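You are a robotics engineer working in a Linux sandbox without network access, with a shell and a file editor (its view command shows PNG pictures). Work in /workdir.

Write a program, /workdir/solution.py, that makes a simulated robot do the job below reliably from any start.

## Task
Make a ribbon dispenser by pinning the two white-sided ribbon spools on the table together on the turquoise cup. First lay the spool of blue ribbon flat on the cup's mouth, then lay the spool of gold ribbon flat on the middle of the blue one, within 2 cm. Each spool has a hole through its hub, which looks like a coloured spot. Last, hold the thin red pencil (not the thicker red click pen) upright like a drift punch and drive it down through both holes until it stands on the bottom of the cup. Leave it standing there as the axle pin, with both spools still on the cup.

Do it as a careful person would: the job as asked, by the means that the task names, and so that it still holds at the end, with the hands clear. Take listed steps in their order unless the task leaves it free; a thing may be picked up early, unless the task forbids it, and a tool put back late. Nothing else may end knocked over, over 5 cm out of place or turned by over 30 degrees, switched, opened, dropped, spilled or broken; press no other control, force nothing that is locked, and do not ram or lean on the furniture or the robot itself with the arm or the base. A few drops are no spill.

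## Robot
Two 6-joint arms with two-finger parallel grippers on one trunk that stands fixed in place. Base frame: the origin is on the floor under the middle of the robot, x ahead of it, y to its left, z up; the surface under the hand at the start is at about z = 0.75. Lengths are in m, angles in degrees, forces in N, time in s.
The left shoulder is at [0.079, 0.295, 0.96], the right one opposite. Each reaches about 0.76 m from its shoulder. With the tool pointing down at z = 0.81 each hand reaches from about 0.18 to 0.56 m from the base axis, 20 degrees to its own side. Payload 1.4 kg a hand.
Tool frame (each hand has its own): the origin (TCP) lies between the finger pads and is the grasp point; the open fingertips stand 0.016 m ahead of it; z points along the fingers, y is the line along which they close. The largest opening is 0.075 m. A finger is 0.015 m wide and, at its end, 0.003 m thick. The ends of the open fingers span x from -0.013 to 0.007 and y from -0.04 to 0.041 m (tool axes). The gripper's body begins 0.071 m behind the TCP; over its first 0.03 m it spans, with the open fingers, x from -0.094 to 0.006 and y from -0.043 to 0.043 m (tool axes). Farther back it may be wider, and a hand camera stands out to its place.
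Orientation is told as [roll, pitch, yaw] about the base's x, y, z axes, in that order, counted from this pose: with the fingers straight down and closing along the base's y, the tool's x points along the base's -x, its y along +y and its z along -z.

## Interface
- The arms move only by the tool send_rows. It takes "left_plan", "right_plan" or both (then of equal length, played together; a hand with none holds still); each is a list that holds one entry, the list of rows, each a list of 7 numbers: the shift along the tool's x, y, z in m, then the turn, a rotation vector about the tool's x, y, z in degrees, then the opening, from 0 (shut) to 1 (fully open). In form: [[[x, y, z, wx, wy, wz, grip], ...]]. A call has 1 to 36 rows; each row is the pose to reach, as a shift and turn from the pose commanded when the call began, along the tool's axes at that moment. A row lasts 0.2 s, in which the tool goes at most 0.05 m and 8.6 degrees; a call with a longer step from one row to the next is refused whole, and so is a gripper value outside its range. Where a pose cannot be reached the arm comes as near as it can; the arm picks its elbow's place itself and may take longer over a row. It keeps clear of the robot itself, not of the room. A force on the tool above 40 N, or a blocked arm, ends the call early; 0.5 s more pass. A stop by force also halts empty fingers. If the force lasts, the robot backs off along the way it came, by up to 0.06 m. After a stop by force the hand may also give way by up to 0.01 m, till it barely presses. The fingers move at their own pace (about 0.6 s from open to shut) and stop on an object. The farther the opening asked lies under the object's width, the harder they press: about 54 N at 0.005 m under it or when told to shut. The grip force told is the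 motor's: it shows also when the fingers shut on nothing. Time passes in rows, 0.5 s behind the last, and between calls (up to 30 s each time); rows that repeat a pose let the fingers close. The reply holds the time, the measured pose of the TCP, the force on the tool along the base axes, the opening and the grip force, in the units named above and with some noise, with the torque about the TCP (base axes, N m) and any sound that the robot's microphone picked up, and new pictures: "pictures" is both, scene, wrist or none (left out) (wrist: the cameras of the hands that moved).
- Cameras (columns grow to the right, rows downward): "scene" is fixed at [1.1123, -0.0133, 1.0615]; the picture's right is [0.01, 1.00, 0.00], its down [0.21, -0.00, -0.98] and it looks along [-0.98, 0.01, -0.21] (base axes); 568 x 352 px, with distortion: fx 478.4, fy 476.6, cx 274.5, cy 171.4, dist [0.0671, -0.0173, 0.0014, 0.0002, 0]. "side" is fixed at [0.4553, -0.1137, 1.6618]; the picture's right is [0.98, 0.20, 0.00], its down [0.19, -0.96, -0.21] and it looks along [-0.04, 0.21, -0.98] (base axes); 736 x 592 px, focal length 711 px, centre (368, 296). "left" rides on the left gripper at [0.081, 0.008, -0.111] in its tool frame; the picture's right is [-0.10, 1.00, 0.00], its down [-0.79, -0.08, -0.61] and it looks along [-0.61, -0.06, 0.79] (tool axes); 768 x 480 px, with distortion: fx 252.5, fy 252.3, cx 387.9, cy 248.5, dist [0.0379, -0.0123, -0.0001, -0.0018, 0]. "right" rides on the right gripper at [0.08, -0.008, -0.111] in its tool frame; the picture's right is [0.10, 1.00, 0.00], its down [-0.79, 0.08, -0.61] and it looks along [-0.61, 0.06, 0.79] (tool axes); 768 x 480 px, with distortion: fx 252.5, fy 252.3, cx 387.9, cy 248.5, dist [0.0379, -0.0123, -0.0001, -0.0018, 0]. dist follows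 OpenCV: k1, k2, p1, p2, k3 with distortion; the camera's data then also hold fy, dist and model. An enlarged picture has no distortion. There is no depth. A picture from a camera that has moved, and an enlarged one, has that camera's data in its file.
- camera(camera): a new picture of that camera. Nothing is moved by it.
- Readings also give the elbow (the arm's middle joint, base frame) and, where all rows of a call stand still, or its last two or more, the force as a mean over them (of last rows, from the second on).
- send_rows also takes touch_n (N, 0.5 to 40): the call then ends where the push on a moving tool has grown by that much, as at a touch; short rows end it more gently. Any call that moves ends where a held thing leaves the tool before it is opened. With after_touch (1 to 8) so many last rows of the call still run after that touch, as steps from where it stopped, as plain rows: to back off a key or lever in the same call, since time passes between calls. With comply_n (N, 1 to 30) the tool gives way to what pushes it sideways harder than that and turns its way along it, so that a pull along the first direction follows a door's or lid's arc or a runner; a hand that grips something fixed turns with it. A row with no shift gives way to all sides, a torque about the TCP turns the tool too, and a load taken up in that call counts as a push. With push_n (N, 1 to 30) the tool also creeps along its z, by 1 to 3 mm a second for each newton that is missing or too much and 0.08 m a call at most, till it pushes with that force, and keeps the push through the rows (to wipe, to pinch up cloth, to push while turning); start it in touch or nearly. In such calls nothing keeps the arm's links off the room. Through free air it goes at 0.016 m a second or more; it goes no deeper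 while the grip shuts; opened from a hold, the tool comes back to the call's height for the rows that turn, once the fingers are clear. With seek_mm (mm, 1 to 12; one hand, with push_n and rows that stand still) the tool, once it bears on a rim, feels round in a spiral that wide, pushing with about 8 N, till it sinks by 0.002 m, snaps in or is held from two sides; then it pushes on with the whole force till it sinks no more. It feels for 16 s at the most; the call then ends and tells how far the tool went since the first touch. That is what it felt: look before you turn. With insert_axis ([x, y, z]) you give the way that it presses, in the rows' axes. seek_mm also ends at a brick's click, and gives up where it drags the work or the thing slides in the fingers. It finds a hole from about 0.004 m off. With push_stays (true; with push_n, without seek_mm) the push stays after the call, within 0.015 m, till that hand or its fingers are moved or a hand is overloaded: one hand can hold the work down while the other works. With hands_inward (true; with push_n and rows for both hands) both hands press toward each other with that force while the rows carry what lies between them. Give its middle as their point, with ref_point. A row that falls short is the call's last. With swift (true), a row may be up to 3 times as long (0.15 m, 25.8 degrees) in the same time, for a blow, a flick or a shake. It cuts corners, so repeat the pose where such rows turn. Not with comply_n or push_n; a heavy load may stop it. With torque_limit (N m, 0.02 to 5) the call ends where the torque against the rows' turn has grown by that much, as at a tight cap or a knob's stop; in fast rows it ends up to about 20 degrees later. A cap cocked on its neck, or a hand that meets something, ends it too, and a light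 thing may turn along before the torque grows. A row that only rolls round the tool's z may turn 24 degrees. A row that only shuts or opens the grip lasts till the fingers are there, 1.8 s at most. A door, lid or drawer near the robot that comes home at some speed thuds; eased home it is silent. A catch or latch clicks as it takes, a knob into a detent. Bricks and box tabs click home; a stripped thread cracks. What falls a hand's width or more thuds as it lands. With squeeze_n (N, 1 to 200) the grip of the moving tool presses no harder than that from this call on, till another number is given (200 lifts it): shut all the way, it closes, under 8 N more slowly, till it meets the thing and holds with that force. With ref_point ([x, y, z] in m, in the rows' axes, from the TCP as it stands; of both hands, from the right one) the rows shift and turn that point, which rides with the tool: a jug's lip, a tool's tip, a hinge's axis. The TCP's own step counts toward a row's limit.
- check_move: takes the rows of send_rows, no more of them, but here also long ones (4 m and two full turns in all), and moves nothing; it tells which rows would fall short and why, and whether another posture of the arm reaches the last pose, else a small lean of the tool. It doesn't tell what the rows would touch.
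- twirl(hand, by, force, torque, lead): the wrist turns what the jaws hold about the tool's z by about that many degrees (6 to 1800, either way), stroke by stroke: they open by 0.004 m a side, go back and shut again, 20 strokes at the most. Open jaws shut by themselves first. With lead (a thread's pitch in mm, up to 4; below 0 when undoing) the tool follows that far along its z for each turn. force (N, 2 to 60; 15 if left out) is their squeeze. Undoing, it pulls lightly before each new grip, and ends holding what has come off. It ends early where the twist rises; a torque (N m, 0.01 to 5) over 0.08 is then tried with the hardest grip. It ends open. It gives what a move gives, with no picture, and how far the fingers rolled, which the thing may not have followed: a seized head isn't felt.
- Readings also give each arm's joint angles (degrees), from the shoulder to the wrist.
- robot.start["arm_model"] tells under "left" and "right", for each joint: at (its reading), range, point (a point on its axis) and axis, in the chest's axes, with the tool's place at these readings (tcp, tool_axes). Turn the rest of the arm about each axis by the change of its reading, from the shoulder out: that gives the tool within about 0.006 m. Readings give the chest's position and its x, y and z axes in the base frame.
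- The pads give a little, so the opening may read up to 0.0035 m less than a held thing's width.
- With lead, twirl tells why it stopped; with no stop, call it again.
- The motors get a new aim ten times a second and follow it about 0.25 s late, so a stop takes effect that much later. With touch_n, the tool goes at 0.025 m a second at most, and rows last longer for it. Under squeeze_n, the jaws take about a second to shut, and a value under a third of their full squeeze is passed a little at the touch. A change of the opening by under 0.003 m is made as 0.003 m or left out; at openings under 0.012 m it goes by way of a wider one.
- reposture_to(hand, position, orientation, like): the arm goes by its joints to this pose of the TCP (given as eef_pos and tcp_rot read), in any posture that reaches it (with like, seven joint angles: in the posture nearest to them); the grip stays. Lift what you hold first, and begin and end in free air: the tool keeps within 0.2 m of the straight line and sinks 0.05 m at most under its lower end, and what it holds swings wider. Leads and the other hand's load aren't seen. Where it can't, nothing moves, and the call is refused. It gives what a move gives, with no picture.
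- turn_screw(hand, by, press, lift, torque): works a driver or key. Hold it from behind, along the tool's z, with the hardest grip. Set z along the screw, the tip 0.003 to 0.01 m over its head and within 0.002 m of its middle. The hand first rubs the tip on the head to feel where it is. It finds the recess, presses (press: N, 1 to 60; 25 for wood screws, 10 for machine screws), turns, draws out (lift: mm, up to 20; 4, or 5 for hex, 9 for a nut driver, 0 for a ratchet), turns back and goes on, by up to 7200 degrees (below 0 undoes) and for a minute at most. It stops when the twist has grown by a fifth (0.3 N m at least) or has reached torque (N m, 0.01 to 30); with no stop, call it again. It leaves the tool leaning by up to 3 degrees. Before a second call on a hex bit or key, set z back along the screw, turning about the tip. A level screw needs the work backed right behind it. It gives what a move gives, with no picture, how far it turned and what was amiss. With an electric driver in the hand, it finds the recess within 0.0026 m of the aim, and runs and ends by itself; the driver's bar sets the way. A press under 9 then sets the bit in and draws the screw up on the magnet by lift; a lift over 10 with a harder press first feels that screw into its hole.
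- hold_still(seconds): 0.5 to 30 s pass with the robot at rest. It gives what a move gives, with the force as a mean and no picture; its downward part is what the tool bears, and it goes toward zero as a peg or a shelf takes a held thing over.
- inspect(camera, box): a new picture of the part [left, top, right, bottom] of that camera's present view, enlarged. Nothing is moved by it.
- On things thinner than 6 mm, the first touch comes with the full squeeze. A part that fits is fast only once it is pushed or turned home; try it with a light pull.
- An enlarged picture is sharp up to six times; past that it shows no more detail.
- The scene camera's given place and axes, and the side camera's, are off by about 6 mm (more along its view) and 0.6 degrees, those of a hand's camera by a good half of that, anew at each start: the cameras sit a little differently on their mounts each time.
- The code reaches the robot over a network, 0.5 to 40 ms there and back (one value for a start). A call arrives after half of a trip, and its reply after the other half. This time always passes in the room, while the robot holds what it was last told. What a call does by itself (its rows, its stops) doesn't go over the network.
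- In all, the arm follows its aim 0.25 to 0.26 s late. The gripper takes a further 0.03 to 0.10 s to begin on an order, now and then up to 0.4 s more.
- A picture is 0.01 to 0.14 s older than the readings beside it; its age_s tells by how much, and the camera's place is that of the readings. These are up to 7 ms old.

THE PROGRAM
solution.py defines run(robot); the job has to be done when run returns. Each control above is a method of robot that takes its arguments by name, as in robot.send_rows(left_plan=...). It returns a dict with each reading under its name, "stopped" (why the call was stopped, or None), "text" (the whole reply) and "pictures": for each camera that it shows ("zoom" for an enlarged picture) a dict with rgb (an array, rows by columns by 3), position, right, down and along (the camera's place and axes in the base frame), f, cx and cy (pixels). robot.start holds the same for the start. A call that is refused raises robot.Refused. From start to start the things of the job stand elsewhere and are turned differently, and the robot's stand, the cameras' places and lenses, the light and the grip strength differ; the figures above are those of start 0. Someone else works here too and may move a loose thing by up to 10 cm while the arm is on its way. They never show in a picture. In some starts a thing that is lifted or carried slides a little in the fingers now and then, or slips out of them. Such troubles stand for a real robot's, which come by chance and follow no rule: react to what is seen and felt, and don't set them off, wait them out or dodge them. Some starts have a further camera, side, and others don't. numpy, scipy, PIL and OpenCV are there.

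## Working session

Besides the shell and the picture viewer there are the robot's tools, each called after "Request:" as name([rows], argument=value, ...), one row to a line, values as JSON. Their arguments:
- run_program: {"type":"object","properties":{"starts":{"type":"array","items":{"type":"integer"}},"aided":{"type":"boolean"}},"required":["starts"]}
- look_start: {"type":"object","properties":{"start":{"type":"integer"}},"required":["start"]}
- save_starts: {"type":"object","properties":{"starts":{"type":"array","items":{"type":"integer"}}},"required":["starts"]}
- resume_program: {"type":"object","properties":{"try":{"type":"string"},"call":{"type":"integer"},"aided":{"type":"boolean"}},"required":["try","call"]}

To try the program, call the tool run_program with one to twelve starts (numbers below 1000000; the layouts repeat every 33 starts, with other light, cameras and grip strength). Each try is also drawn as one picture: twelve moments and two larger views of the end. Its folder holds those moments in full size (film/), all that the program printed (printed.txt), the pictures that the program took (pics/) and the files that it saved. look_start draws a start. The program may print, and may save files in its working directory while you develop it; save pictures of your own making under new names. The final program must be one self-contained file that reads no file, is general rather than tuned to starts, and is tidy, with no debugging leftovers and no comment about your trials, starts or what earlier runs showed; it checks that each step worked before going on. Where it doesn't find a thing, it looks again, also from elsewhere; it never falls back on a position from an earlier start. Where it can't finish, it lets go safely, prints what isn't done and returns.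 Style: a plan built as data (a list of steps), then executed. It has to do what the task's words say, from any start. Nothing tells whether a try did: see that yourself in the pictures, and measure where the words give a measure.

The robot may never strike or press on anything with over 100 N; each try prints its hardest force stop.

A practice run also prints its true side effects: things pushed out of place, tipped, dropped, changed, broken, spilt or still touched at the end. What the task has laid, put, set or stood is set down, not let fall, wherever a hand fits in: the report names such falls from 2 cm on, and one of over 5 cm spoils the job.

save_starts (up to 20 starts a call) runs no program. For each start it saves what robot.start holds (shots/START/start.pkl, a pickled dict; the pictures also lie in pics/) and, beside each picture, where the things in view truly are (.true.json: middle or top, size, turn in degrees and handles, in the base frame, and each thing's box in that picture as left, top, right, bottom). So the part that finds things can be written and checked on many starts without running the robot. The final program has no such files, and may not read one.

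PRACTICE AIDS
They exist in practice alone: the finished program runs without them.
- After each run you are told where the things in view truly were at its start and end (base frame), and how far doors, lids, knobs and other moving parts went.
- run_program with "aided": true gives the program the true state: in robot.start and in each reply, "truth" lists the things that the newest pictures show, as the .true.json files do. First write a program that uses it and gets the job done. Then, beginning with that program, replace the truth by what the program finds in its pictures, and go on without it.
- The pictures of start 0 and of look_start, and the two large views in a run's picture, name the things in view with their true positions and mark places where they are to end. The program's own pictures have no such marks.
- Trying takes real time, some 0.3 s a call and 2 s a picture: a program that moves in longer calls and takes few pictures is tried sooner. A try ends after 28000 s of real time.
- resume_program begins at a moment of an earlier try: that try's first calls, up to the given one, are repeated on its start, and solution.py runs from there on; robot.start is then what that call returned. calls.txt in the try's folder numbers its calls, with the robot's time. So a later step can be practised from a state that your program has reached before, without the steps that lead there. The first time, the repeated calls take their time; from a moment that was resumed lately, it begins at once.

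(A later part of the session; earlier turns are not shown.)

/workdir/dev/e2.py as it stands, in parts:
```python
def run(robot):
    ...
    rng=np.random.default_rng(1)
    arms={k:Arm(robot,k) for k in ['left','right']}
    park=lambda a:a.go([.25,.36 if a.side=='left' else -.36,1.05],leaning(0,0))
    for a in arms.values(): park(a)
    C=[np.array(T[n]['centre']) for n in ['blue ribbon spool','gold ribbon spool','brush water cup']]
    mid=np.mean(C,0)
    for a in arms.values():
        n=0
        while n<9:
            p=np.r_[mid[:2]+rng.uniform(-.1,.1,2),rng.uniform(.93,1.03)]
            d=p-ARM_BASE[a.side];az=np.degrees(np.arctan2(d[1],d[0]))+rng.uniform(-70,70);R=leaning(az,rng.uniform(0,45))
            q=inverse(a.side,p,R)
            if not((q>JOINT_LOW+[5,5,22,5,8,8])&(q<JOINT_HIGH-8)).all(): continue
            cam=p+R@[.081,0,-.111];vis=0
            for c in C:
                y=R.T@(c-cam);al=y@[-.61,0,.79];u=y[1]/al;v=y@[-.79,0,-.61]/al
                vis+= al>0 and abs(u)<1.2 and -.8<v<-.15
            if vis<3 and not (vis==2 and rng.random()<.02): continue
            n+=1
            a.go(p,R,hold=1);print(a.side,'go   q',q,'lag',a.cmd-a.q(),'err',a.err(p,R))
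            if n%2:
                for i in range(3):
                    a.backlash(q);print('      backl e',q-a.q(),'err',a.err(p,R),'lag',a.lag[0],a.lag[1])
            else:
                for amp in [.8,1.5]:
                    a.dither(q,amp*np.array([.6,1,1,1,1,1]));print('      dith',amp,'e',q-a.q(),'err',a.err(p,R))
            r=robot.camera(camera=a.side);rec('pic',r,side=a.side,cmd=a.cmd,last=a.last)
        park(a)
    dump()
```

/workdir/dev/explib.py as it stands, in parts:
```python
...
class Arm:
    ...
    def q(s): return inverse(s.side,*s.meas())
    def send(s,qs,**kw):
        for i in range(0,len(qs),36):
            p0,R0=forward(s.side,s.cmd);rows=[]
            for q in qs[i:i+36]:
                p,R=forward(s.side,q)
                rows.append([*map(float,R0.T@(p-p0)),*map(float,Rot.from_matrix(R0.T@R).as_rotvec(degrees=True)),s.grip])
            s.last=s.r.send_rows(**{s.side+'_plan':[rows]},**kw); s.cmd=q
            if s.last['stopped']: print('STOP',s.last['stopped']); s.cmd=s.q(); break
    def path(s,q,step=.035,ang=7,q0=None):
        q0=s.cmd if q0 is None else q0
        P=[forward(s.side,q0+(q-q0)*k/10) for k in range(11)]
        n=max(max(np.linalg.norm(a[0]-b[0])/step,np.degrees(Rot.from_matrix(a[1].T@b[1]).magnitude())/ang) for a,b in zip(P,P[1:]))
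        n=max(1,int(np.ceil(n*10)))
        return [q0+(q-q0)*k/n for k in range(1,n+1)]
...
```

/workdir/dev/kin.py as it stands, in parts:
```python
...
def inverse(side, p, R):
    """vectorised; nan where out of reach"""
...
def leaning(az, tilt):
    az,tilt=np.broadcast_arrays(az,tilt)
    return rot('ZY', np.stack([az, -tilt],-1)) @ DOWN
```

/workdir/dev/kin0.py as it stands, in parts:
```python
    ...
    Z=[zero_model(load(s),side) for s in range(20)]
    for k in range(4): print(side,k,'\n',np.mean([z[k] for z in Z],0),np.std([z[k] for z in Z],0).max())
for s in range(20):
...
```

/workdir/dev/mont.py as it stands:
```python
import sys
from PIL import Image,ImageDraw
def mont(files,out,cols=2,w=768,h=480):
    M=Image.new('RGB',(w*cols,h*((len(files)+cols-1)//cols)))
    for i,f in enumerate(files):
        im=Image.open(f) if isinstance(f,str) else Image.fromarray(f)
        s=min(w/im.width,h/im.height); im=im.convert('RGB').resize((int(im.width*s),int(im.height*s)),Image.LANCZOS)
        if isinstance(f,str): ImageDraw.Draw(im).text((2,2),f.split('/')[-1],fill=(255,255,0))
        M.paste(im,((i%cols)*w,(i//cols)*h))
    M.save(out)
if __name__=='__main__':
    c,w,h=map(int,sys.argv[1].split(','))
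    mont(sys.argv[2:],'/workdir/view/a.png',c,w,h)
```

Request:
run_program(starts=[2,8], aided=true)

```text
start 2: the program crashed; ended at 8 s after 5 calls; force stops 0; side effects: none; picture: runs/003_start2/film.png
truly, at the start (base frame, m): blue ribbon spool middle [0.354, 0.016, 0.768], turned 89.0 degrees; brush water cup middle [0.45, 0.0, 0.799], turned -90.0 degrees; gold ribbon spool middle [0.543, 0.125, 0.768], turned -146.0 degrees; pencil middle [0.451, -0.12, 0.76], turned -90.0 degrees; water cup top [0.45, 0.0, 0.76], turned -90.0 degrees; purple tasselled tag middle [0.41, 0.305, 0.832], turned -90.0 degrees; blue album back cover middle [0.457, 0.268, 0.814], turned to 0.0 degrees (shut 0.0, open 120.0); pocket album page middle [0.411, 0.3, 0.807], turned to 0.0 degrees (shut 0.0, open 120.0); winter mini album middle [0.416, 0.333, 0.821], turned -90.0 degrees; pale blue album page middle [0.444, 0.297, 0.813], turned to 0.0 degrees (shut 0.0, open 120.0); lilac vellum scrap middle [0.336, 0.293, 0.756], its own corners [[0.315, 0.313, 0.756], [0.329, 0.284, 0.756], [0.355, 0.267, 0.756], [0.344, 0.307, 0.756]], 100% lying open; teal album cover middle [0.38, 0.342, 0.818], turned to -0.0 degrees (shut 0.0, open 150.0); thick yarn strands middle [0.461, 0.345, 0.848], turned to -0.0 degrees (shut 0.0, open 170.0); silver yarn wrap middle [0.48, 0.339, 0.86], turned to 0.0 degrees (shut 0.0, open 170.0); long yarn tassel middle [0.481, 0.333, 0.83], turned to -0.0 degrees (shut 0.0, open 190.0); upper yarn knot middle [0.49, 0.356, 0.86], turned to 0.0 degrees (shut 0.0, open 190.0)
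truly, at the end (base frame, m): blue ribbon spool middle [0.354, 0.016, 0.768], turned 89.0 degrees; brush water cup middle [0.45, 0.0, 0.799], turned -90.0 degrees; gold ribbon spool middle [0.543, 0.125, 0.768], turned -146.0 degrees; pencil middle [0.451, -0.12, 0.76], turned -90.0 degrees; water cup top [0.45, 0.0, 0.76], turned -90.0 degrees; blue album back cover middle [0.457, 0.268, 0.814], turned to 0.0 degrees (shut 0.0, open 120.0); pale blue album page middle [0.444, 0.297, 0.813], turned to 0.0 degrees (shut 0.0, open 120.0); purple tasselled tag middle [0.41, 0.305, 0.832], turned -90.0 degrees; silver yarn wrap middle [0.48, 0.339, 0.86], turned to 0.0 degrees (shut 0.0, open 170.0); pocket album page middle [0.411, 0.3, 0.807], turned to 0.0 degrees (shut 0.0, open 120.0); long yarn tassel middle [0.481, 0.333, 0.83], turned to -0.0 degrees (shut 0.0, open 190.0); thick yarn strands middle [0.461, 0.345, 0.848], turned to -0.0 degrees (shut 0.0, open 170.0); upper yarn knot middle [0.49, 0.356, 0.86], turned to 0.0 degrees (shut 0.0, open 190.0); winter mini album middle [0.416, 0.333, 0.821], turned -90.0 degrees; button middle [0.38, -0.56, 0.799], slid to -0.0 (shut 0.0, open 0.002); sheer ribbon end middle [0.509, 0.366, 0.835], its own corners [[0.508, 0.364, 0.856], [0.52, 0.371, 0.818], [0.509, 0.367, 0.815], [0.498, 0.362, 0.852]], 20% lying open
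truly, parts that move: blue album back cover turns from 0 (shut) to 120 (open) degrees: 0 at the start, 0 to 0 on the way, 0 at the end; pocket album page turns from 0 (shut) to 120 (open) degrees: 0 at the start, 0 to 0 on the way, 0 at the end; pale blue album page turns from 0 (shut) to 120 (open) degrees: 0 at the start, 0 to 0 on the way, 0 at the end; teal album cover turns from 0 (shut) to 150 (open) degrees: -0 at the start, -0 to -0 on the way, -0 at the end; thick yarn strands turns from 0 (shut) to 170 (open) degrees: -0 at the start, -0 to -0 on the way, -0 at the end; silver yarn wrap turns from 0 (shut) to 170 (open) degrees: 0 at the start, 0 to 0 on the way, 0 at the end; long yarn tassel turns from 0 (shut) to 190 (open) degrees: -0 at the start, -0 to -0 on the way, -0 at the end; upper yarn knot turns from 0 (shut) to 190 (open) degrees: 0 at the start, 0 to 0 on the way, 0 at the end
left go   q [-26.86  41.47  46.82  75.78  -8.05 -26.12] lag [  1.98 -18.36  30.14 -10.95  -0.84  -2.29] err [-33.38   2.19  28.1 ]
      backl e [  1.88 -16.96  28.78 -10.35  -0.81  -2.18] err [-34.34   2.76  22.  ] lag [ 2.13  0.4  29.23  0.3   0.2   0.2 ] [ -0.25 -17.36  -0.45 -10.65  -0.3   -2.38]
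Traceback (most recent call last):
  File "solution.py", line 105, in run
    a.backlash(q);print('      backl e',q-a.q(),'err',a.err(p,R),'lag',a.lag[0],a.lag[1])
    ~~~~~~~~~~^^^
  File "solution.py", line 75, in backlash
    s.send([cmd,cmd])
    ~~~~~~^^^^^^^^^^^
  File "solution.py", line 57, in send
    s.last=s.r.send_rows(**{s.side+'_plan':[rows]},**kw); s.cmd=q
           ~~~~~~~~~~~~~^^^^^^^^^^^^^^^^^^^^^^^^^^^^^^^^
Refused: row 1 steps farther than a row can; nothing moved

start 8: the program crashed; ended at 15 s after 10 calls; force stops 0; side effects: none; picture: runs/003_start8/film.png
truly, at the start (base frame, m): blue ribbon spool middle [0.369, 0.059, 0.768], turned -19.0 degrees; brush water cup middle [0.415, -0.038, 0.799], turned -90.0 degrees; gold ribbon spool middle [0.607, 0.028, 0.768], turned 91.0 degrees; pencil middle [0.501, -0.12, 0.76], turned -90.0 degrees; water cup top [0.415, -0.038, 0.76], turned -90.0 degrees; purple tasselled tag middle [0.46, 0.305, 0.832], turned -90.0 degrees; lilac vellum scrap middle [0.386, 0.293, 0.756], its own corners [[0.365, 0.313, 0.756], [0.379, 0.284, 0.756], [0.405, 0.267, 0.756], [0.394, 0.307, 0.756]], 100% lying open; pocket album page middle [0.461, 0.3, 0.807], turned to 0.0 degrees (shut 0.0, open 120.0); teal album cover middle [0.43, 0.342, 0.818], turned to -0.0 degrees (shut 0.0, open 150.0); winter mini album middle [0.466, 0.333, 0.821], turned -90.0 degrees; blue album back cover middle [0.507, 0.268, 0.814], turned to 0.0 degrees (shut 0.0, open 120.0); pale blue album page middle [0.494, 0.297, 0.813], turned to 0.0 degrees (shut 0.0, open 120.0); thick yarn strands middle [0.511, 0.345, 0.848], turned to -0.0 degrees (shut 0.0, open 170.0); silver yarn wrap middle [0.53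, 0.339, 0.86], turned to 0.0 degrees (shut 0.0, open 170.0); round album tag middle [0.456, 0.379, 0.802], turned to 0.0 degrees (shut 0.0, open 150.0); long yarn tassel middle [0.531, 0.333, 0.83], turned to -0.0 degrees (shut 0.0, open 190.0)
truly, at the end (base frame, m): blue ribbon spool middle [0.369, 0.059, 0.768], turned -19.0 degrees; brush water cup middle [0.415, -0.038, 0.799], turned -90.0 degrees; gold ribbon spool middle [0.607, 0.028, 0.768], turned 91.0 degrees; pencil middle [0.501, -0.12, 0.76], turned -90.0 degrees; water cup top [0.415, -0.038, 0.76], turned -90.0 degrees; blue album back cover middle [0.507, 0.268, 0.814], turned to 0.0 degrees (shut 0.0, open 120.0); pale blue album page middle [0.494, 0.297, 0.813], turned to 0.0 degrees (shut 0.0, open 120.0); purple tasselled tag middle [0.46, 0.305, 0.832], turned -90.0 degrees; pocket album page middle [0.461, 0.3, 0.807], turned to 0.0 degrees (shut 0.0, open 120.0); silver yarn wrap middle [0.53, 0.339, 0.86], turned to 0.0 degrees (shut 0.0, open 170.0); long yarn tassel middle [0.531, 0.333, 0.83], turned to -0.0 degrees (shut 0.0, open 190.0); winter mini album middle [0.466, 0.333, 0.821], turned -90.0 degrees; thick yarn strands middle [0.511, 0.345, 0.848], turned to -0.0 degrees (shut 0.0, open 170.0); upper yarn knot middle [0.54, 0.356, 0.86], turned to 0.0 degrees (shut 0.0, open 190.0); teal album cover middle [0.43, 0.342, 0.818], turned to -0.0 degrees (shut 0.0, open 150.0); lilac vellum scrap middle [0.386, 0.293, 0.756], its own corners [[0.365, 0.313, 0.756], [0.379, 0.284, 0.756], [0.405, 0.267, 0.756], [0.394, 0.307, 0.756]], 100% lying open
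truly, parts that move: pocket album page turns from 0 (shut) to 120 (open) degrees: 0 at the start, 0 to 0 on the way, 0 at the end; teal album cover turns from 0 (shut) to 150 (open) degrees: -0 at the start, -0 to -0 on the way, -0 at the end; blue album back cover turns from 0 (shut) to 120 (open) degrees: 0 at the start, 0 to 0 on the way, 0 at the end; pale blue album page turns from 0 (shut) to 120 (open) degrees: 0 at the start, 0 to 0 on the way, 0 at the end; thick yarn strands turns from 0 (shut) to 170 (open) degrees: -0 at the start, -0 to -0 on the way, -0 at the end; silver yarn wrap turns from 0 (shut) to 170 (open) degrees: 0 at the start, 0 to 0 on the way, 0 at the end; round album tag turns from 0 (shut) to 150 (open) degrees: 0 at the start, 0 to 0 on the way, 0 at the end; long yarn tassel turns from 0 (shut) to 190 (open) degrees: -0 at the start, -0 to -0 on the way, -0 at the end
left go   q [-32.36  32.52  57.05  79.97 -13.39 -51.44] lag [  1.85 -11.02  15.65  -3.48  -0.59  -2.34] err [-29.12  21.01  20.77]
      backl e [  1.82 -11.07  14.89  -3.22  -0.39  -2.09] err [-27.68  20.14  24.2 ] lag [ 0.35  0.4  15.34  0.3   0.2   0.2 ] [ -0.25 -11.47  -0.45  -3.52  -0.59  -2.29]
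      backl e [ 1.57  1.87 -5.3   3.05 -0.12 -0.19] err [ -1.92 -11.62  11.44] lag [ 1.92  0.4  10.04  0.3   0.2   0.2 ] [-0.25 -9.61 -0.45 -0.47 -0.72 -2.49]
      backl e [ -0.08 -10.65  14.52  -3.06   0.23  -0.42] err [-17.81  29.42  19.42] lag [  1.84 -10.25  10.04  -2.76   0.2    0.2 ] [-0.25 -9.61 14.07 -0.47 -0.49 -2.49]
left go   q [-25.85  42.77  51.73  75.45 -14.67 -55.02] lag [  2.14 -15.42  25.45  -8.86  -0.62  -2.12] err [-30.41  21.08  21.82]
      dith 0.8 e [  2.19 -15.81  25.92  -9.19  -0.56  -2.29] err [-30.32  20.43  23.16]
Traceback (most recent call last):
  File "solution.py", line 108, in run
    a.dither(q,amp*np.array([.6,1,1,1,1,1]));print('      dith',amp,'e',q-a.q(),'err',a.err(p,R))
    ~~~~~~~~^^^^^^^^^^^^^^^^^^^^^^^^^^^^^^^^
  File "solution.py", line 80, in dither
    s.send([qt+amp*(-1)**k*(1-k/10) for k in range(11) for _ in range(1)]+[qt])
    ~~~~~~^^^^^^^^^^^^^^^^^^^^^^^^^^^^^^^^^^^^^^^^^^^^^^^^^^^^^^^^^^^^^^^^^^^^^
  File "solution.py", line 57, in send
    s.last=s.r.send_rows(**{s.side+'_plan':[rows]},**kw); s.cmd=q
           ~~~~~~~~~~~~~^^^^^^^^^^^^^^^^^^^^^^^^^^^^^^^^
Refused: row 2 steps farther than a row can; nothing moved
```

```bash
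cd /workdir/dev; python3 -c "
from kin import *
print(inverse('left',[.25,.36,1.05],leaning(0,0)),inverse('left',[.33,.36,1.02],leaning(0,20)))"; cd ..; sed -i 's/park=lambda a:a.go(.*/park=lambda a:(a.go([.33,.36 if a.side=="left" else -.36,1.02],leaning(0,20)),print("park",a.cmd-a.q()))/' dev/e2.py; cat dev/kin.py dev/explib.py dev/e2.py > solution.py
```

```text
[ 14.38139459  -4.68413964  92.9982961   91.68584354  -0.
 -14.38139459] [ 13.26719664  -7.06237852 101.91141964  65.64396139  -4.50183752
 -12.49296988]
```

Request:
run_program(starts=[2,8], aided=true)

```text
start 2: the program crashed; ended at 15 s after 10 calls; force stops 0; side effects: none; picture: runs/004_start2/film.png
truly, at the start (base frame, m): blue ribbon spool middle [0.354, 0.016, 0.768], turned 89.0 degrees; brush water cup middle [0.45, 0.0, 0.799], turned -90.0 degrees; gold ribbon spool middle [0.543, 0.125, 0.768], turned -146.0 degrees; pencil middle [0.451, -0.12, 0.76], turned -90.0 degrees; water cup top [0.45, 0.0, 0.76], turned -90.0 degrees; purple tasselled tag middle [0.41, 0.305, 0.832], turned -90.0 degrees; blue album back cover middle [0.457, 0.268, 0.814], turned to 0.0 degrees (shut 0.0, open 120.0); pocket album page middle [0.411, 0.3, 0.807], turned to 0.0 degrees (shut 0.0, open 120.0); winter mini album middle [0.416, 0.333, 0.821], turned -90.0 degrees; pale blue album page middle [0.444, 0.297, 0.813], turned to 0.0 degrees (shut 0.0, open 120.0); lilac vellum scrap middle [0.336, 0.293, 0.756], its own corners [[0.315, 0.313, 0.756], [0.329, 0.284, 0.756], [0.355, 0.267, 0.756], [0.344, 0.307, 0.756]], 100% lying open; teal album cover middle [0.38, 0.342, 0.818], turned to -0.0 degrees (shut 0.0, open 150.0); thick yarn strands middle [0.461, 0.345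, 0.848], turned to -0.0 degrees (shut 0.0, open 170.0); silver yarn wrap middle [0.48, 0.339, 0.86], turned to 0.0 degrees (shut 0.0, open 170.0); long yarn tassel middle [0.481, 0.333, 0.83], turned to -0.0 degrees (shut 0.0, open 190.0); upper yarn knot middle [0.49, 0.356, 0.86], turned to 0.0 degrees (shut 0.0, open 190.0)
truly, at the end (base frame, m): blue ribbon spool middle [0.354, 0.016, 0.768], turned 89.0 degrees; brush water cup middle [0.45, 0.0, 0.799], turned -90.0 degrees; gold ribbon spool middle [0.543, 0.125, 0.768], turned -146.0 degrees; pencil middle [0.451, -0.12, 0.76], turned -90.0 degrees; water cup top [0.45, 0.0, 0.76], turned -90.0 degrees; button middle [0.38, -0.56, 0.799], slid to -0.0 (shut 0.0, open 0.002); navy powdered tag middle [0.485, -0.4, 0.751], turned 6.0 degrees; blue album back cover middle [0.457, 0.268, 0.814], turned to 0.0 degrees (shut 0.0, open 120.0); embossing heat tool middle [0.38, -0.554, 0.776], turned -90.0 degrees; purple tasselled tag middle [0.41, 0.305, 0.832], turned -90.0 degrees; pocket album page middle [0.411, 0.3, 0.807], turned to 0.0 degrees (shut 0.0, open 120.0); pale blue album page middle [0.444, 0.297, 0.813], turned to 0.0 degrees (shut 0.0, open 120.0); winter mini album middle [0.416, 0.333, 0.821], turned -90.0 degrees; lilac vellum scrap middle [0.336, 0.293, 0.756], its own corners [[0.315, 0.313, 0.756], [0.329, 0.284, 0.756], [0.355, 0.267, 0.756], [0.344, 0.307, 0.756]], 100% lying open; teal album cover middle [0.38, 0.342, 0.818], turned to -0.0 degrees (shut 0.0, open 150.0); silver yarn wrap middle [0.48, 0.339, 0.86], turned to 0.0 degrees (shut 0.0, open 170.0)
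truly, parts that move: blue album back cover turns from 0 (shut) to 120 (open) degrees: 0 at the start, 0 to 0 on the way, 0 at the end; pocket album page turns from 0 (shut) to 120 (open) degrees: 0 at the start, 0 to 0 on the way, 0 at the end; pale blue album page turns from 0 (shut) to 120 (open) degrees: 0 at the start, 0 to 0 on the way, 0 at the end; teal album cover turns from 0 (shut) to 150 (open) degrees: -0 at the start, -0 to -0 on the way, -0 at the end; thick yarn strands turns from 0 (shut) to 170 (open) degrees: -0 at the start, -0 to -0 on the way, -0 at the end; silver yarn wrap turns from 0 (shut) to 170 (open) degrees: 0 at the start, 0 to 0 on the way, 0 at the end; long yarn tassel turns from 0 (shut) to 190 (open) degrees: -0 at the start, -0 to -0 on the way, -0 at the end; upper yarn knot turns from 0 (shut) to 190 (open) degrees: 0 at the start, 0 to 0 on the way, 0 at the end
park [ 0.03 -0.03  0.01 -0.03 -0.26 -0.12]
park [-0.14 -0.83  0.78 -0.6   0.36  0.27]
left go   q [-26.86  41.47  46.82  75.78  -8.05 -26.12] lag [-0.2   0.6  -0.52  0.15 -0.   -0.04] err [ 1.03  0.87 -2.69]
      backl e [ 0.06  0.21 -0.06 -0.05  0.03 -0.08] err [-0.24 -0.8  -1.34] lag [0.25 0.61 0.45 0.25 0.2  0.2 ] [-0.19 -0.4  -0.51 -0.3  -0.2  -0.2 ]
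      backl e [-0.17  0.09 -0.05  0.02  0.12 -0.04] err [ 0.42  0.85 -0.61] lag [0.08 0.7  0.45 0.25 0.2  0.2 ] [-0.19 -0.4  -0.51 -0.3  -0.2  -0.2 ]
      backl e [ 0.08  0.09 -0.3   0.47 -0.09 -0.02] err [-0.92  0.12  0.77] lag [0.08 0.8  0.45 0.25 0.11 0.2 ] [-0.11 -0.4  -0.51 -0.3  -0.2  -0.2 ]
left go   q [-42.16  30.93  62.79  75.48   3.16  16.12] lag [-0.11 -0.76  0.45  0.1   0.2   0.15] err [-1.65 -0.35  3.54]
      dith 0.8 e [-0.12 -0.32  0.3  -0.35 -0.   -0.04] err [0.21 0.85 0.82]
Traceback (most recent call last):
  File "solution.py", line 108, in run
    a.dither(q,amp*np.array([.6,1,1,1,1,1]));print('      dith',amp,'e',q-a.q(),'err',a.err(p,R))
    ~~~~~~~~^^^^^^^^^^^^^^^^^^^^^^^^^^^^^^^^
  File "solution.py", line 80, in dither
    s.send([qt+amp*(-1)**k*(1-k/10) for k in range(11) for _ in range(1)]+[qt])
    ~~~~~~^^^^^^^^^^^^^^^^^^^^^^^^^^^^^^^^^^^^^^^^^^^^^^^^^^^^^^^^^^^^^^^^^^^^^
  File "solution.py", line 57, in send
    s.last=s.r.send_rows(**{s.side+'_plan':[rows]},**kw); s.cmd=q
           ~~~~~~~~~~~~~^^^^^^^^^^^^^^^^^^^^^^^^^^^^^^^^
Refused: row 2 steps farther than a row can; nothing moved

start 8: the program crashed; ended at 14 s after 10 calls; force stops 0; side effects: none; picture: runs/004_start8/film.png
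truly, at the start (base frame, m): blue ribbon spool middle [0.369, 0.059, 0.768], turned -19.0 degrees; brush water cup middle [0.415, -0.038, 0.799], turned -90.0 degrees; gold ribbon spool middle [0.607, 0.028, 0.768], turned 91.0 degrees; pencil middle [0.501, -0.12, 0.76], turned -90.0 degrees; water cup top [0.415, -0.038, 0.76], turned -90.0 degrees; purple tasselled tag middle [0.46, 0.305, 0.832], turned -90.0 degrees; lilac vellum scrap middle [0.386, 0.293, 0.756], its own corners [[0.365, 0.313, 0.756], [0.379, 0.284, 0.756], [0.405, 0.267, 0.756], [0.394, 0.307, 0.756]], 100% lying open; pocket album page middle [0.461, 0.3, 0.807], turned to 0.0 degrees (shut 0.0, open 120.0); teal album cover middle [0.43, 0.342, 0.818], turned to -0.0 degrees (shut 0.0, open 150.0); winter mini album middle [0.466, 0.333, 0.821], turned -90.0 degrees; blue album back cover middle [0.507, 0.268, 0.814], turned to 0.0 degrees (shut 0.0, open 120.0); pale blue album page middle [0.494, 0.297, 0.813], turned to 0.0 degrees (shut 0.0, open 120.0); thick yarn strands middle [0.511, 0.345, 0.848], turned to -0.0 degrees (shut 0.0, open 170.0); silver yarn wrap middle [0.53, 0.339, 0.86], turned to 0.0 degrees (shut 0.0, open 170.0); round album tag middle [0.456, 0.379, 0.802], turned to 0.0 degrees (shut 0.0, open 150.0); long yarn tassel middle [0.531, 0.333, 0.83], turned to -0.0 degrees (shut 0.0, open 190.0)
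truly, at the end (base frame, m): blue ribbon spool middle [0.369, 0.059, 0.768], turned -19.0 degrees; brush water cup middle [0.415, -0.038, 0.799], turned -90.0 degrees; gold ribbon spool middle [0.607, 0.028, 0.768], turned 91.0 degrees; pencil middle [0.501, -0.12, 0.76], turned -90.0 degrees; water cup top [0.415, -0.038, 0.76], turned -90.0 degrees; blue album back cover middle [0.507, 0.268, 0.814], turned to 0.0 degrees (shut 0.0, open 120.0); purple tasselled tag middle [0.46, 0.305, 0.832], turned -90.0 degrees; pale blue album page middle [0.494, 0.297, 0.813], turned to 0.0 degrees (shut 0.0, open 120.0); pocket album page middle [0.461, 0.3, 0.807], turned to 0.0 degrees (shut 0.0, open 120.0); silver yarn wrap middle [0.53, 0.339, 0.86], turned to 0.0 degrees (shut 0.0, open 170.0); winter mini album middle [0.466, 0.333, 0.821], turned -90.0 degrees; long yarn tassel middle [0.531, 0.333, 0.83], turned to -0.0 degrees (shut 0.0, open 190.0); thick yarn strands middle [0.511, 0.345, 0.848], turned to -0.0 degrees (shut 0.0, open 170.0); teal album cover middle [0.43, 0.342, 0.818], turned to -0.0 degrees (shut 0.0, open 150.0); upper yarn knot middle [0.54, 0.356, 0.86], turned to 0.0 degrees (shut 0.0, open 190.0); sheer ribbon end middle [0.559, 0.366, 0.835], its own corners [[0.558, 0.364, 0.856], [0.57, 0.371, 0.818], [0.559, 0.367, 0.815], [0.548, 0.362, 0.852]], 20% lying open
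truly, parts that move: pocket album page turns from 0 (shut) to 120 (open) degrees: 0 at the start, 0 to 0 on the way, 0 at the end; teal album cover turns from 0 (shut) to 150 (open) degrees: -0 at the start, -0 to -0 on the way, -0 at the end; blue album back cover turns from 0 (shut) to 120 (open) degrees: 0 at the start, 0 to 0 on the way, 0 at the end; pale blue album page turns from 0 (shut) to 120 (open) degrees: 0 at the start, 0 to 0 on the way, 0 at the end; thick yarn strands turns from 0 (shut) to 170 (open) degrees: -0 at the start, -0 to -0 on the way, -0 at the end; silver yarn wrap turns from 0 (shut) to 170 (open) degrees: 0 at the start, 0 to 0 on the way, 0 at the end; round album tag turns from 0 (shut) to 150 (open) degrees: 0 at the start, 0 to 0 on the way, 0 at the end; long yarn tassel turns from 0 (shut) to 190 (open) degrees: -0 at the start, -0 to -0 on the way, -0 at the end
park [ 0.29 -0.26  0.32 -0.6  -0.32 -0.51]
park [-0.42 -0.14 -0.04 -0.13  0.52  0.37]
left go   q [-32.36  32.52  57.05  79.97 -13.39 -51.44] lag [ 0.07  0.77 -0.69  0.34 -0.37 -0.57] err [ 0.52 -1.12 -2.57]
      backl e [-0.14  0.63 -0.61  0.21  0.04 -0.23] err [ 1.05 -0.79 -2.11] lag [0.11 1.03 0.45 0.51 0.2  0.2 ] [-0.25 -0.4  -1.06 -0.3  -0.16 -0.43]
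      backl e [ 0.07 -0.22  0.24 -0.06 -0.    0.11] err [-0.61  0.31  0.7 ] lag [0.11 0.8  0.45 0.45 0.2  0.2 ] [-0.18 -0.4  -0.81 -0.3  -0.16 -0.32]
      backl e [-0.11 -0.2  -0.45 -0.04 -0.01  0.24] err [ 2.54 -0.49  2.88] lag [ 0.    0.8  -0.    0.45  0.2   0.2 ] [-0.18 -0.5  -0.81 -0.3  -0.16 -0.32]
left go   q [-25.85  42.77  51.73  75.45 -14.67 -55.02] lag [ 0.04  0.52 -0.18 -0.32 -0.28  0.08] err [ 0.48 -1.27 -3.37]
      dith 0.8 e [ 0.03 -0.39 -0.57  0.17 -0.1   0.1 ] err [ 2.52 -1.06  5.11]
Traceback (most recent call last):
  File "solution.py", line 108, in run
    a.dither(q,amp*np.array([.6,1,1,1,1,1]));print('      dith',amp,'e',q-a.q(),'err',a.err(p,R))
    ~~~~~~~~^^^^^^^^^^^^^^^^^^^^^^^^^^^^^^^^
  File "solution.py", line 80, in dither
    s.send([qt+amp*(-1)**k*(1-k/10) for k in range(11) for _ in range(1)]+[qt])
    ~~~~~~^^^^^^^^^^^^^^^^^^^^^^^^^^^^^^^^^^^^^^^^^^^^^^^^^^^^^^^^^^^^^^^^^^^^^
  File "solution.py", line 57, in send
    s.last=s.r.send_rows(**{s.side+'_plan':[rows]},**kw); s.cmd=q
           ~~~~~~~~~~~~~^^^^^^^^^^^^^^^^^^^^^^^^^^^^^^^^
Refused: row 2 steps farther than a row can; nothing moved
```

```bash
cd /workdir; python3 - <<'E'
s=open('dev/explib.py').read()
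s=s.replace("""    def send(s,qs,**kw):
""","""    def send(s,qs,**kw):
        qs=[x for a,b in zip([s.cmd]+list(qs),qs) for x in s.path(b,.045,8,a)]
""")
open('dev/explib.py','w').write(s)
s=open('dev/e2.py').read()
s=s.replace("for amp in [.8,1.5]","for amp in [1.0,1.0]").replace("[.6,1,1,1,1,1]","[.5,1,-1,.8,.6,.7]").replace("while n<9","while n<12").replace("range(3)","range(4)")
s=s.replace(",'lag',a.lag[0],a.lag[1])",")")
open('dev/e2.py','w').write(s)
E
cat dev/kin.py dev/explib.py dev/e2.py > solution.py
```

```text
(no output)
```

Request:
run_program(starts=[2,8], aided=true)

```text
start 2: the program ran to its end; ended at 181 s after 124 calls; force stops 0; side effects: none; picture: runs/005_start2/film.png
truly, at the start (base frame, m): blue ribbon spool middle [0.354, 0.016, 0.768], turned 89.0 degrees; brush water cup middle [0.45, 0.0, 0.799], turned -90.0 degrees; gold ribbon spool middle [0.543, 0.125, 0.768], turned -146.0 degrees; pencil middle [0.451, -0.12, 0.76], turned -90.0 degrees; water cup top [0.45, 0.0, 0.76], turned -90.0 degrees; purple tasselled tag middle [0.41, 0.305, 0.832], turned -90.0 degrees; blue album back cover middle [0.457, 0.268, 0.814], turned to 0.0 degrees (shut 0.0, open 120.0); pocket album page middle [0.411, 0.3, 0.807], turned to 0.0 degrees (shut 0.0, open 120.0); winter mini album middle [0.416, 0.333, 0.821], turned -90.0 degrees; pale blue album page middle [0.444, 0.297, 0.813], turned to 0.0 degrees (shut 0.0, open 120.0); lilac vellum scrap middle [0.336, 0.293, 0.756], its own corners [[0.315, 0.313, 0.756], [0.329, 0.284, 0.756], [0.355, 0.267, 0.756], [0.344, 0.307, 0.756]], 100% lying open; teal album cover middle [0.38, 0.342, 0.818], turned to -0.0 degrees (shut 0.0, open 150.0); thick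 yarn strands middle [0.461, 0.345, 0.848], turned to -0.0 degrees (shut 0.0, open 170.0); silver yarn wrap middle [0.48, 0.339, 0.86], turned to 0.0 degrees (shut 0.0, open 170.0); long yarn tassel middle [0.481, 0.333, 0.83], turned to -0.0 degrees (shut 0.0, open 190.0); upper yarn knot middle [0.49, 0.356, 0.86], turned to 0.0 degrees (shut 0.0, open 190.0)
truly, at the end (base frame, m): blue ribbon spool middle [0.354, 0.016, 0.768], turned 89.0 degrees; brush water cup middle [0.45, 0.0, 0.799], turned -90.0 degrees; gold ribbon spool middle [0.543, 0.125, 0.768], turned -146.0 degrees; pencil middle [0.451, -0.12, 0.76], turned -90.0 degrees; water cup top [0.45, 0.0, 0.76], turned -90.0 degrees; teal album cover middle [0.38, 0.342, 0.818], turned to -0.0 degrees (shut 0.0, open 150.0); thick yarn strands middle [0.461, 0.345, 0.848], turned to -0.0 degrees (shut 0.0, open 170.0); silver yarn wrap middle [0.48, 0.339, 0.86], turned to 0.0 degrees (shut 0.0, open 170.0); purple tasselled tag middle [0.41, 0.305, 0.832], turned -90.0 degrees; winter mini album middle [0.416, 0.333, 0.821], turned -90.0 degrees; upper yarn knot middle [0.49, 0.356, 0.86], turned to 0.0 degrees (shut 0.0, open 190.0); round album tag middle [0.406, 0.379, 0.802], turned to 0.0 degrees (shut 0.0, open 150.0); pocket album page middle [0.411, 0.3, 0.807], turned to 0.0 degrees (shut 0.0, open 120.0); long yarn tassel middle [0.481, 0.333, 0.83], turned to -0.0 degrees (shut 0.0, open 190.0); pale blue album page middle [0.444, 0.297, 0.813], turned to 0.0 degrees (shut 0.0, open 120.0); sheer ribbon end middle [0.509, 0.366, 0.835], its own corners [[0.508, 0.364, 0.856], [0.52, 0.371, 0.818], [0.509, 0.367, 0.815], [0.498, 0.362, 0.852]], 20% lying open
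truly, parts that move: blue album back cover turns from 0 (shut) to 120 (open) degrees: 0 at the start, 0 to 0 on the way, 0 at the end; pocket album page turns from 0 (shut) to 120 (open) degrees: 0 at the start, 0 to 0 on the way, 0 at the end; pale blue album page turns from 0 (shut) to 120 (open) degrees: 0 at the start, 0 to 0 on the way, 0 at the end; teal album cover turns from 0 (shut) to 150 (open) degrees: -0 at the start, -0 to -0 on the way, -0 at the end; thick yarn strands turns from 0 (shut) to 170 (open) degrees: -0 at the start, -0 to -0 on the way, -0 at the end; silver yarn wrap turns from 0 (shut) to 170 (open) degrees: 0 at the start, 0 to 0 on the way, 0 at the end; long yarn tassel turns from 0 (shut) to 190 (open) degrees: -0 at the start, -0 to -0 on the way, -0 at the end; upper yarn knot turns from 0 (shut) to 190 (open) degrees: 0 at the start, 0 to 0 on the way, 0 at the end
1 -0.29] err [-0.47 -0.21 -0.26]
      backl e [ 0.01  0.02 -0.25  0.21  0.    0.05] err [ 0.41 -0.12  0.9 ]
right go   q [36.64 17.98 96.05 38.93 12.56 23.08] lag [-0.29 -0.71  0.36 -0.17  0.61  0.35] err [1.01 0.29 3.31]
      dith 1.0 e [-0.05 -0.26 -0.06  0.09 -0.01  0.12] err [0.95 0.5  1.85]
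      dith 1.0 e [-0.11 -0.21 -0.2   0.07  0.28  0.15] err [1.86 0.45 1.91]
right go   q [ 41.74  28.33  72.97  73.6   -9.44 -61.46] lag [ 0.31  0.57 -0.46  0.23 -0.44 -0.59] err [-0.71 -1.61 -1.69]
      backl e [ 0.04 -0.2   0.33 -0.26  0.16 -0.06] err [-0.82 -0.17  0.06]
      backl e [-0.04 -0.05  0.12  0.15 -0.03 -0.04] err [-0.27  1.11 -0.14]
      backl e [-0.01 -0.05  0.09  0.04 -0.07 -0.04] err [-0.02  0.6  -0.09]
      backl e [-0.04  0.01  0.02  0.09  0.02 -0.02] err [-0.07  0.5  -0.18]
right go   q [ 44.36  34.73  57.5   78.38 -13.42 -54.52] lag [ 0.15  0.53 -0.3   0.16 -0.3   0.65] err [-0.61 -0.1  -2.4 ]
      dith 1.0 e [-0.   -0.   -0.21  0.12  0.02 -0.05] err [ 0.33 -0.2   0.87]
      dith 1.0 e [-0.05 -0.23 -0.14 -0.07  0.03 -0.02] err [ 1.27 -0.42  2.06]
right go   q [35.69 24.77 75.75 58.61 -0.05 -0.14] lag [-0.27 -0.76  0.43 -0.34  0.54  0.39] err [0.86 0.75 3.4 ]
      backl e [-0.18 -0.24  0.2  -0.23  0.14  0.11] err [0.44 1.02 0.78]
      backl e [ 0.06  0.17  0.1  -0.14 -0.17  0.08] err [-0.32  0.13 -1.61]
      backl e [-0.19  0.04 -0.04  0.02  0.28  0.21] err [ 0.04  0.74 -0.14]
      backl e [-0.06  0.08 -0.07  0.01  0.2   0.  ] err [ 0.13 -0.15 -0.28]
right go   q [35.13 24.66 69.98 77.11 21.7  68.59] lag [-0.21 -0.04 -0.52  0.34  0.29  0.2 ] err [0.7  0.78 2.62]
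      dith 1.0 e [-0.04  0.07 -0.35  0.14  0.11 -0.02] err [0.71 0.65 0.98]
      dith 1.0 e [ 0.02  0.03 -0.12  0.    0.02  0.04] err [0.47 0.36 0.21]
right go   q [ 42.3   19.5   81.88  63.87 -12.53 -39.51] lag [ 0.08 -0.54 -0.01 -0.01 -0.06 -0.17] err [ 0.91 -0.35  3.44]
      backl e [ 0.06 -0.25  0.01 -0.18 -0.07 -0.19] err [ 0.86 -0.74  1.44]
      backl e [ 0.13  0.21  0.1   0.03 -0.19 -0.23] err [-1.16 -0.16 -1.56]
      backl e [-0.    0.16 -0.35  0.39 -0.16 -0.16] err [0.38 0.36 0.44]
      backl e [-0.01  0.14 -0.34  0.35  0.03 -0.24] err [ 0.1  -0.15  0.54]
right go   q [45.03 37.9  56.62 78.62  8.98 52.37] lag [ 0.13  0.97 -0.93  0.61  0.48  0.6 ] err [ 1.79 -0.34 -3.37]
      dith 1.0 e [-0.01 -0.1  -0.02 -0.06  0.09  0.02] err [0.48 0.18 0.76]
      dith 1.0 e [ 0.01 -0.15 -0.35  0.3  -0.05 -0.01] err [0.46 0.03 2.6 ]
park [-0.06 -0.59  0.62 -0.42 -0.34 -0.64]

start 8: the program ran to its end; ended at 171 s after 124 calls; force stops 0; side effects: none; picture: runs/005_start8/film.png
truly, at the start (base frame, m): blue ribbon spool middle [0.369, 0.059, 0.768], turned -19.0 degrees; brush water cup middle [0.415, -0.038, 0.799], turned -90.0 degrees; gold ribbon spool middle [0.607, 0.028, 0.768], turned 91.0 degrees; pencil middle [0.501, -0.12, 0.76], turned -90.0 degrees; water cup top [0.415, -0.038, 0.76], turned -90.0 degrees; purple tasselled tag middle [0.46, 0.305, 0.832], turned -90.0 degrees; lilac vellum scrap middle [0.386, 0.293, 0.756], its own corners [[0.365, 0.313, 0.756], [0.379, 0.284, 0.756], [0.405, 0.267, 0.756], [0.394, 0.307, 0.756]], 100% lying open; pocket album page middle [0.461, 0.3, 0.807], turned to 0.0 degrees (shut 0.0, open 120.0); teal album cover middle [0.43, 0.342, 0.818], turned to -0.0 degrees (shut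 0.0, open 150.0); winter mini album middle [0.466, 0.333, 0.821], turned -90.0 degrees; blue album back cover middle [0.507, 0.268, 0.814], turned to 0.0 degrees (shut 0.0, open 120.0); pale blue album page middle [0.494, 0.297, 0.813], turned to 0.0 degrees (shut 0.0, open 120.0); thick yarn strands middle [0.511, 0.345, 0.848], turned to -0.0 degrees (shut 0.0, open 170.0); silver yarn wrap middle [0.53, 0.339, 0.86], turned to 0.0 degrees (shut 0.0, open 170.0); round album tag middle [0.456, 0.379, 0.802], turned to 0.0 degrees (shut 0.0, open 150.0); long yarn tassel middle [0.531, 0.333, 0.83], turned to -0.0 degrees (shut 0.0, open 190.0)
truly, at the end (base frame, m): blue ribbon spool middle [0.369, 0.059, 0.768], turned -19.0 degrees; brush water cup middle [0.415, -0.038, 0.799], turned -90.0 degrees; gold ribbon spool middle [0.607, 0.028, 0.768], turned 91.0 degrees; pencil middle [0.501, -0.12, 0.76], turned -90.0 degrees; water cup top [0.415, -0.038, 0.76], turned -90.0 degrees; teal album cover middle [0.43, 0.342, 0.818], turned to -0.0 degrees (shut 0.0, open 150.0); purple tasselled tag middle [0.46, 0.305, 0.832], turned -90.0 degrees; winter mini album middle [0.466, 0.333, 0.821], turned -90.0 degrees; thick yarn strands middle [0.511, 0.345, 0.848], turned to -0.0 degrees (shut 0.0, open 170.0); round album tag middle [0.456, 0.379, 0.802], turned to 0.0 degrees (shut 0.0, open 150.0); pocket album page middle [0.461, 0.3, 0.807], turned to 0.0 degrees (shut 0.0, open 120.0); silver yarn wrap middle [0.53, 0.339, 0.86], turned to 0.0 degrees (shut 0.0, open 170.0); upper yarn knot middle [0.54, 0.356, 0.86], turned to 0.0 degrees (shut 0.0, open 190.0); pale blue album page middle [0.494, 0.297, 0.813], turned to 0.0 degrees (shut 0.0, open 120.0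); long yarn tassel middle [0.531, 0.333, 0.83], turned to -0.0 degrees (shut 0.0, open 190.0); wide lace tail middle [0.427, 0.434, 0.765], its own corners [[0.44, 0.395, 0.775], [0.379, 0.452, 0.754], [0.419, 0.48, 0.75], [0.465, 0.409, 0.775]], 88% lying open
truly, parts that move: pocket album page turns from 0 (shut) to 120 (open) degrees: 0 at the start, 0 to 0 on the way, 0 at the end; teal album cover turns from 0 (shut) to 150 (open) degrees: -0 at the start, -0 to -0 on the way, -0 at the end; blue album back cover turns from 0 (shut) to 120 (open) degrees: 0 at the start, 0 to 0 on the way, 0 at the end; pale blue album page turns from 0 (shut) to 120 (open) degrees: 0 at the start, 0 to 0 on the way, 0 at the end; thick yarn strands turns from 0 (shut) to 170 (open) degrees: -0 at the start, -0 to -0 on the way, -0 at the end; silver yarn wrap turns from 0 (shut) to 170 (open) degrees: 0 at the start, 0 to 0 on the way, 0 at the end; round album tag turns from 0 (shut) to 150 (open) degrees: 0 at the start, 0 to 0 on the way, 0 at the end; long yarn tassel turns from 0 (shut) to 190 (open) degrees: -0 at the start, -0 to -0 on the way, -0 at the end
err [ 0.19 -1.66  2.27]
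      backl e [-0.02 -0.23  0.   -0.05 -0.11  0.13] err [0.52 0.51 1.64]
right go   q [37.6  18.73 81.87 60.48  4.15 11.92] lag [ 0.33 -0.58  0.1  -0.01 -0.55 -0.43] err [ 0.68 -1.1   3.23]
      dith 1.0 e [ 0.19 -0.2   0.08 -0.27 -0.08 -0.2 ] err [ 1.22 -1.05  0.71]
      dith 1.0 e [ 0.03 -0.05  0.03 -0.11  0.16  0.07] err [ 0.51 -0.52  0.11]
right go   q [ 33.19  13.86 103.58  28.63   1.93   2.87] lag [ 0.12 -0.77  0.81 -0.45 -0.54 -0.4 ] err [-0.86  0.27  2.17]
      backl e [-0.02  0.18  0.51 -0.58 -0.25 -0.36] err [-2.21  0.55 -2.59]
      backl e [ 0.01  0.13 -0.58  0.18  0.14  0.02] err [ 3.01 -0.32  0.65]
      backl e [ 0.02  0.02 -0.01 -0.28  0.03  0.01] err [ 1.19 -0.18 -0.29]
      backl e [ 0.02  0.11 -0.14 -0.13  0.13  0.02] err [ 1.17 -0.4  -0.4 ]
right go   q [26.69 46.24 42.06 75.4   7.29 23.44] lag [-0.12 -0.14  1.97 -1.22  0.18  0.08] err [-3.16  0.23 -6.94]
      dith 1.0 e [-0.05 -0.11 -0.24  0.11  0.   -0.  ] err [0.67 0.48 1.81]
      dith 1.0 e [-0.1  -0.38  0.45 -0.48  0.1   0.03] err [0.69 0.79 1.07]
right go   q [ 28.95   9.38 113.63  16.69  19.33  21.32] lag [ 0.29 -0.36 -0.65 -0.15  0.14 -0.35] err [ 8.12 -0.63  1.84]
      backl e [ 0.23  0.35 -0.1  -0.03 -0.08  0.07] err [-0.58 -1.06 -1.99]
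      backl e [-0.02  0.31 -0.09  0.26 -0.04 -0.02] err [-1.94 -0.04 -1.09]
      backl e [ 0.03  0.29 -0.04  0.22 -0.01  0.01] err [-2.05 -0.54 -1.26]
      backl e [ 0.02  0.19 -0.04  0.14  0.07 -0.04] err [-1.1  -0.53 -0.8 ]
right go   q [30.14 26.04 66.65 65.89 23.14 45.06] lag [ 0.1   0.39 -0.22  0.06  0.25  0.45] err [ 0.55 -0.09 -2.19]
      dith 1.0 e [ 0.02 -0.01 -0.15  0.18 -0.08 -0.07] err [ 0.11 -0.16  0.64]
      dith 1.0 e [-0.09 -0.38  0.73 -0.48  0.06 -0.12] err [-1.04 -0.25 -0.06]
right go   q [20.28 53.19 38.5  68.68 32.86 56.67] lag [-0.12  0.42  0.37 -0.07  0.4   0.16] err [-3.54 -0.74 -3.86]
      backl e [-0.04  0.29 -1.08  0.5   0.32  0.19] err [2.61 1.   1.75]
      backl e [-0.06  0.08 -0.56  0.52  0.15  0.3 ] err [ 0.95 -0.06  1.64]
      backl e [ 0.02 -0.25  0.15  0.08 -0.24 -0.19] err [ 0.1  -0.5   1.29]
      backl e [-0.05 -0.06  0.1   0.44 -0.21 -0.1 ] err [-1.81 -1.27  0.62]
right go   q [35.25 28.31 75.91 67.03 14.15 57.81] lag [ 0.1  -0.95 -1.34  0.28 -0.29 -0.15] err [ 5.97  4.27 11.27]
      dith 1.0 e [ 0.06 -0.34 -0.15  0.08 -0.02  0.08] err [1.33 0.21 2.74]
      dith 1.0 e [-0.06 -0.12 -0.19 -0.09  0.11  0.01] err [0.99 1.12 1.49]
park [-0.21 -0.36  0.24  0.39 -0.16 -0.25]
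```

```bash
cd /workdir/runs; ls 005_start2/pics | grep png | tr '\n' ' '; A=($(ls 005_start2/pics/*_left.png)); B=($(ls 005_start8/pics/*_right.png)); python3 ../dev/mont.py 2,768,480 ${A[2]} ${A[5]} ${B[3]} ${B[7]}
```

```text
000_left.png 000_right.png 000_scene.png 000_side.png 009_left.png 015_left.png 022_left.png 027_left.png 034_left.png 039_left.png 046_left.png 051_left.png 058_left.png 063_left.png 070_left.png 075_left.png 084_right.png 089_right.png 096_right.png 101_right.png 108_right.png 113_right.png 120_right.png 125_right.png 131_right.png 136_right.png 143_right.png 148_right.png 
```

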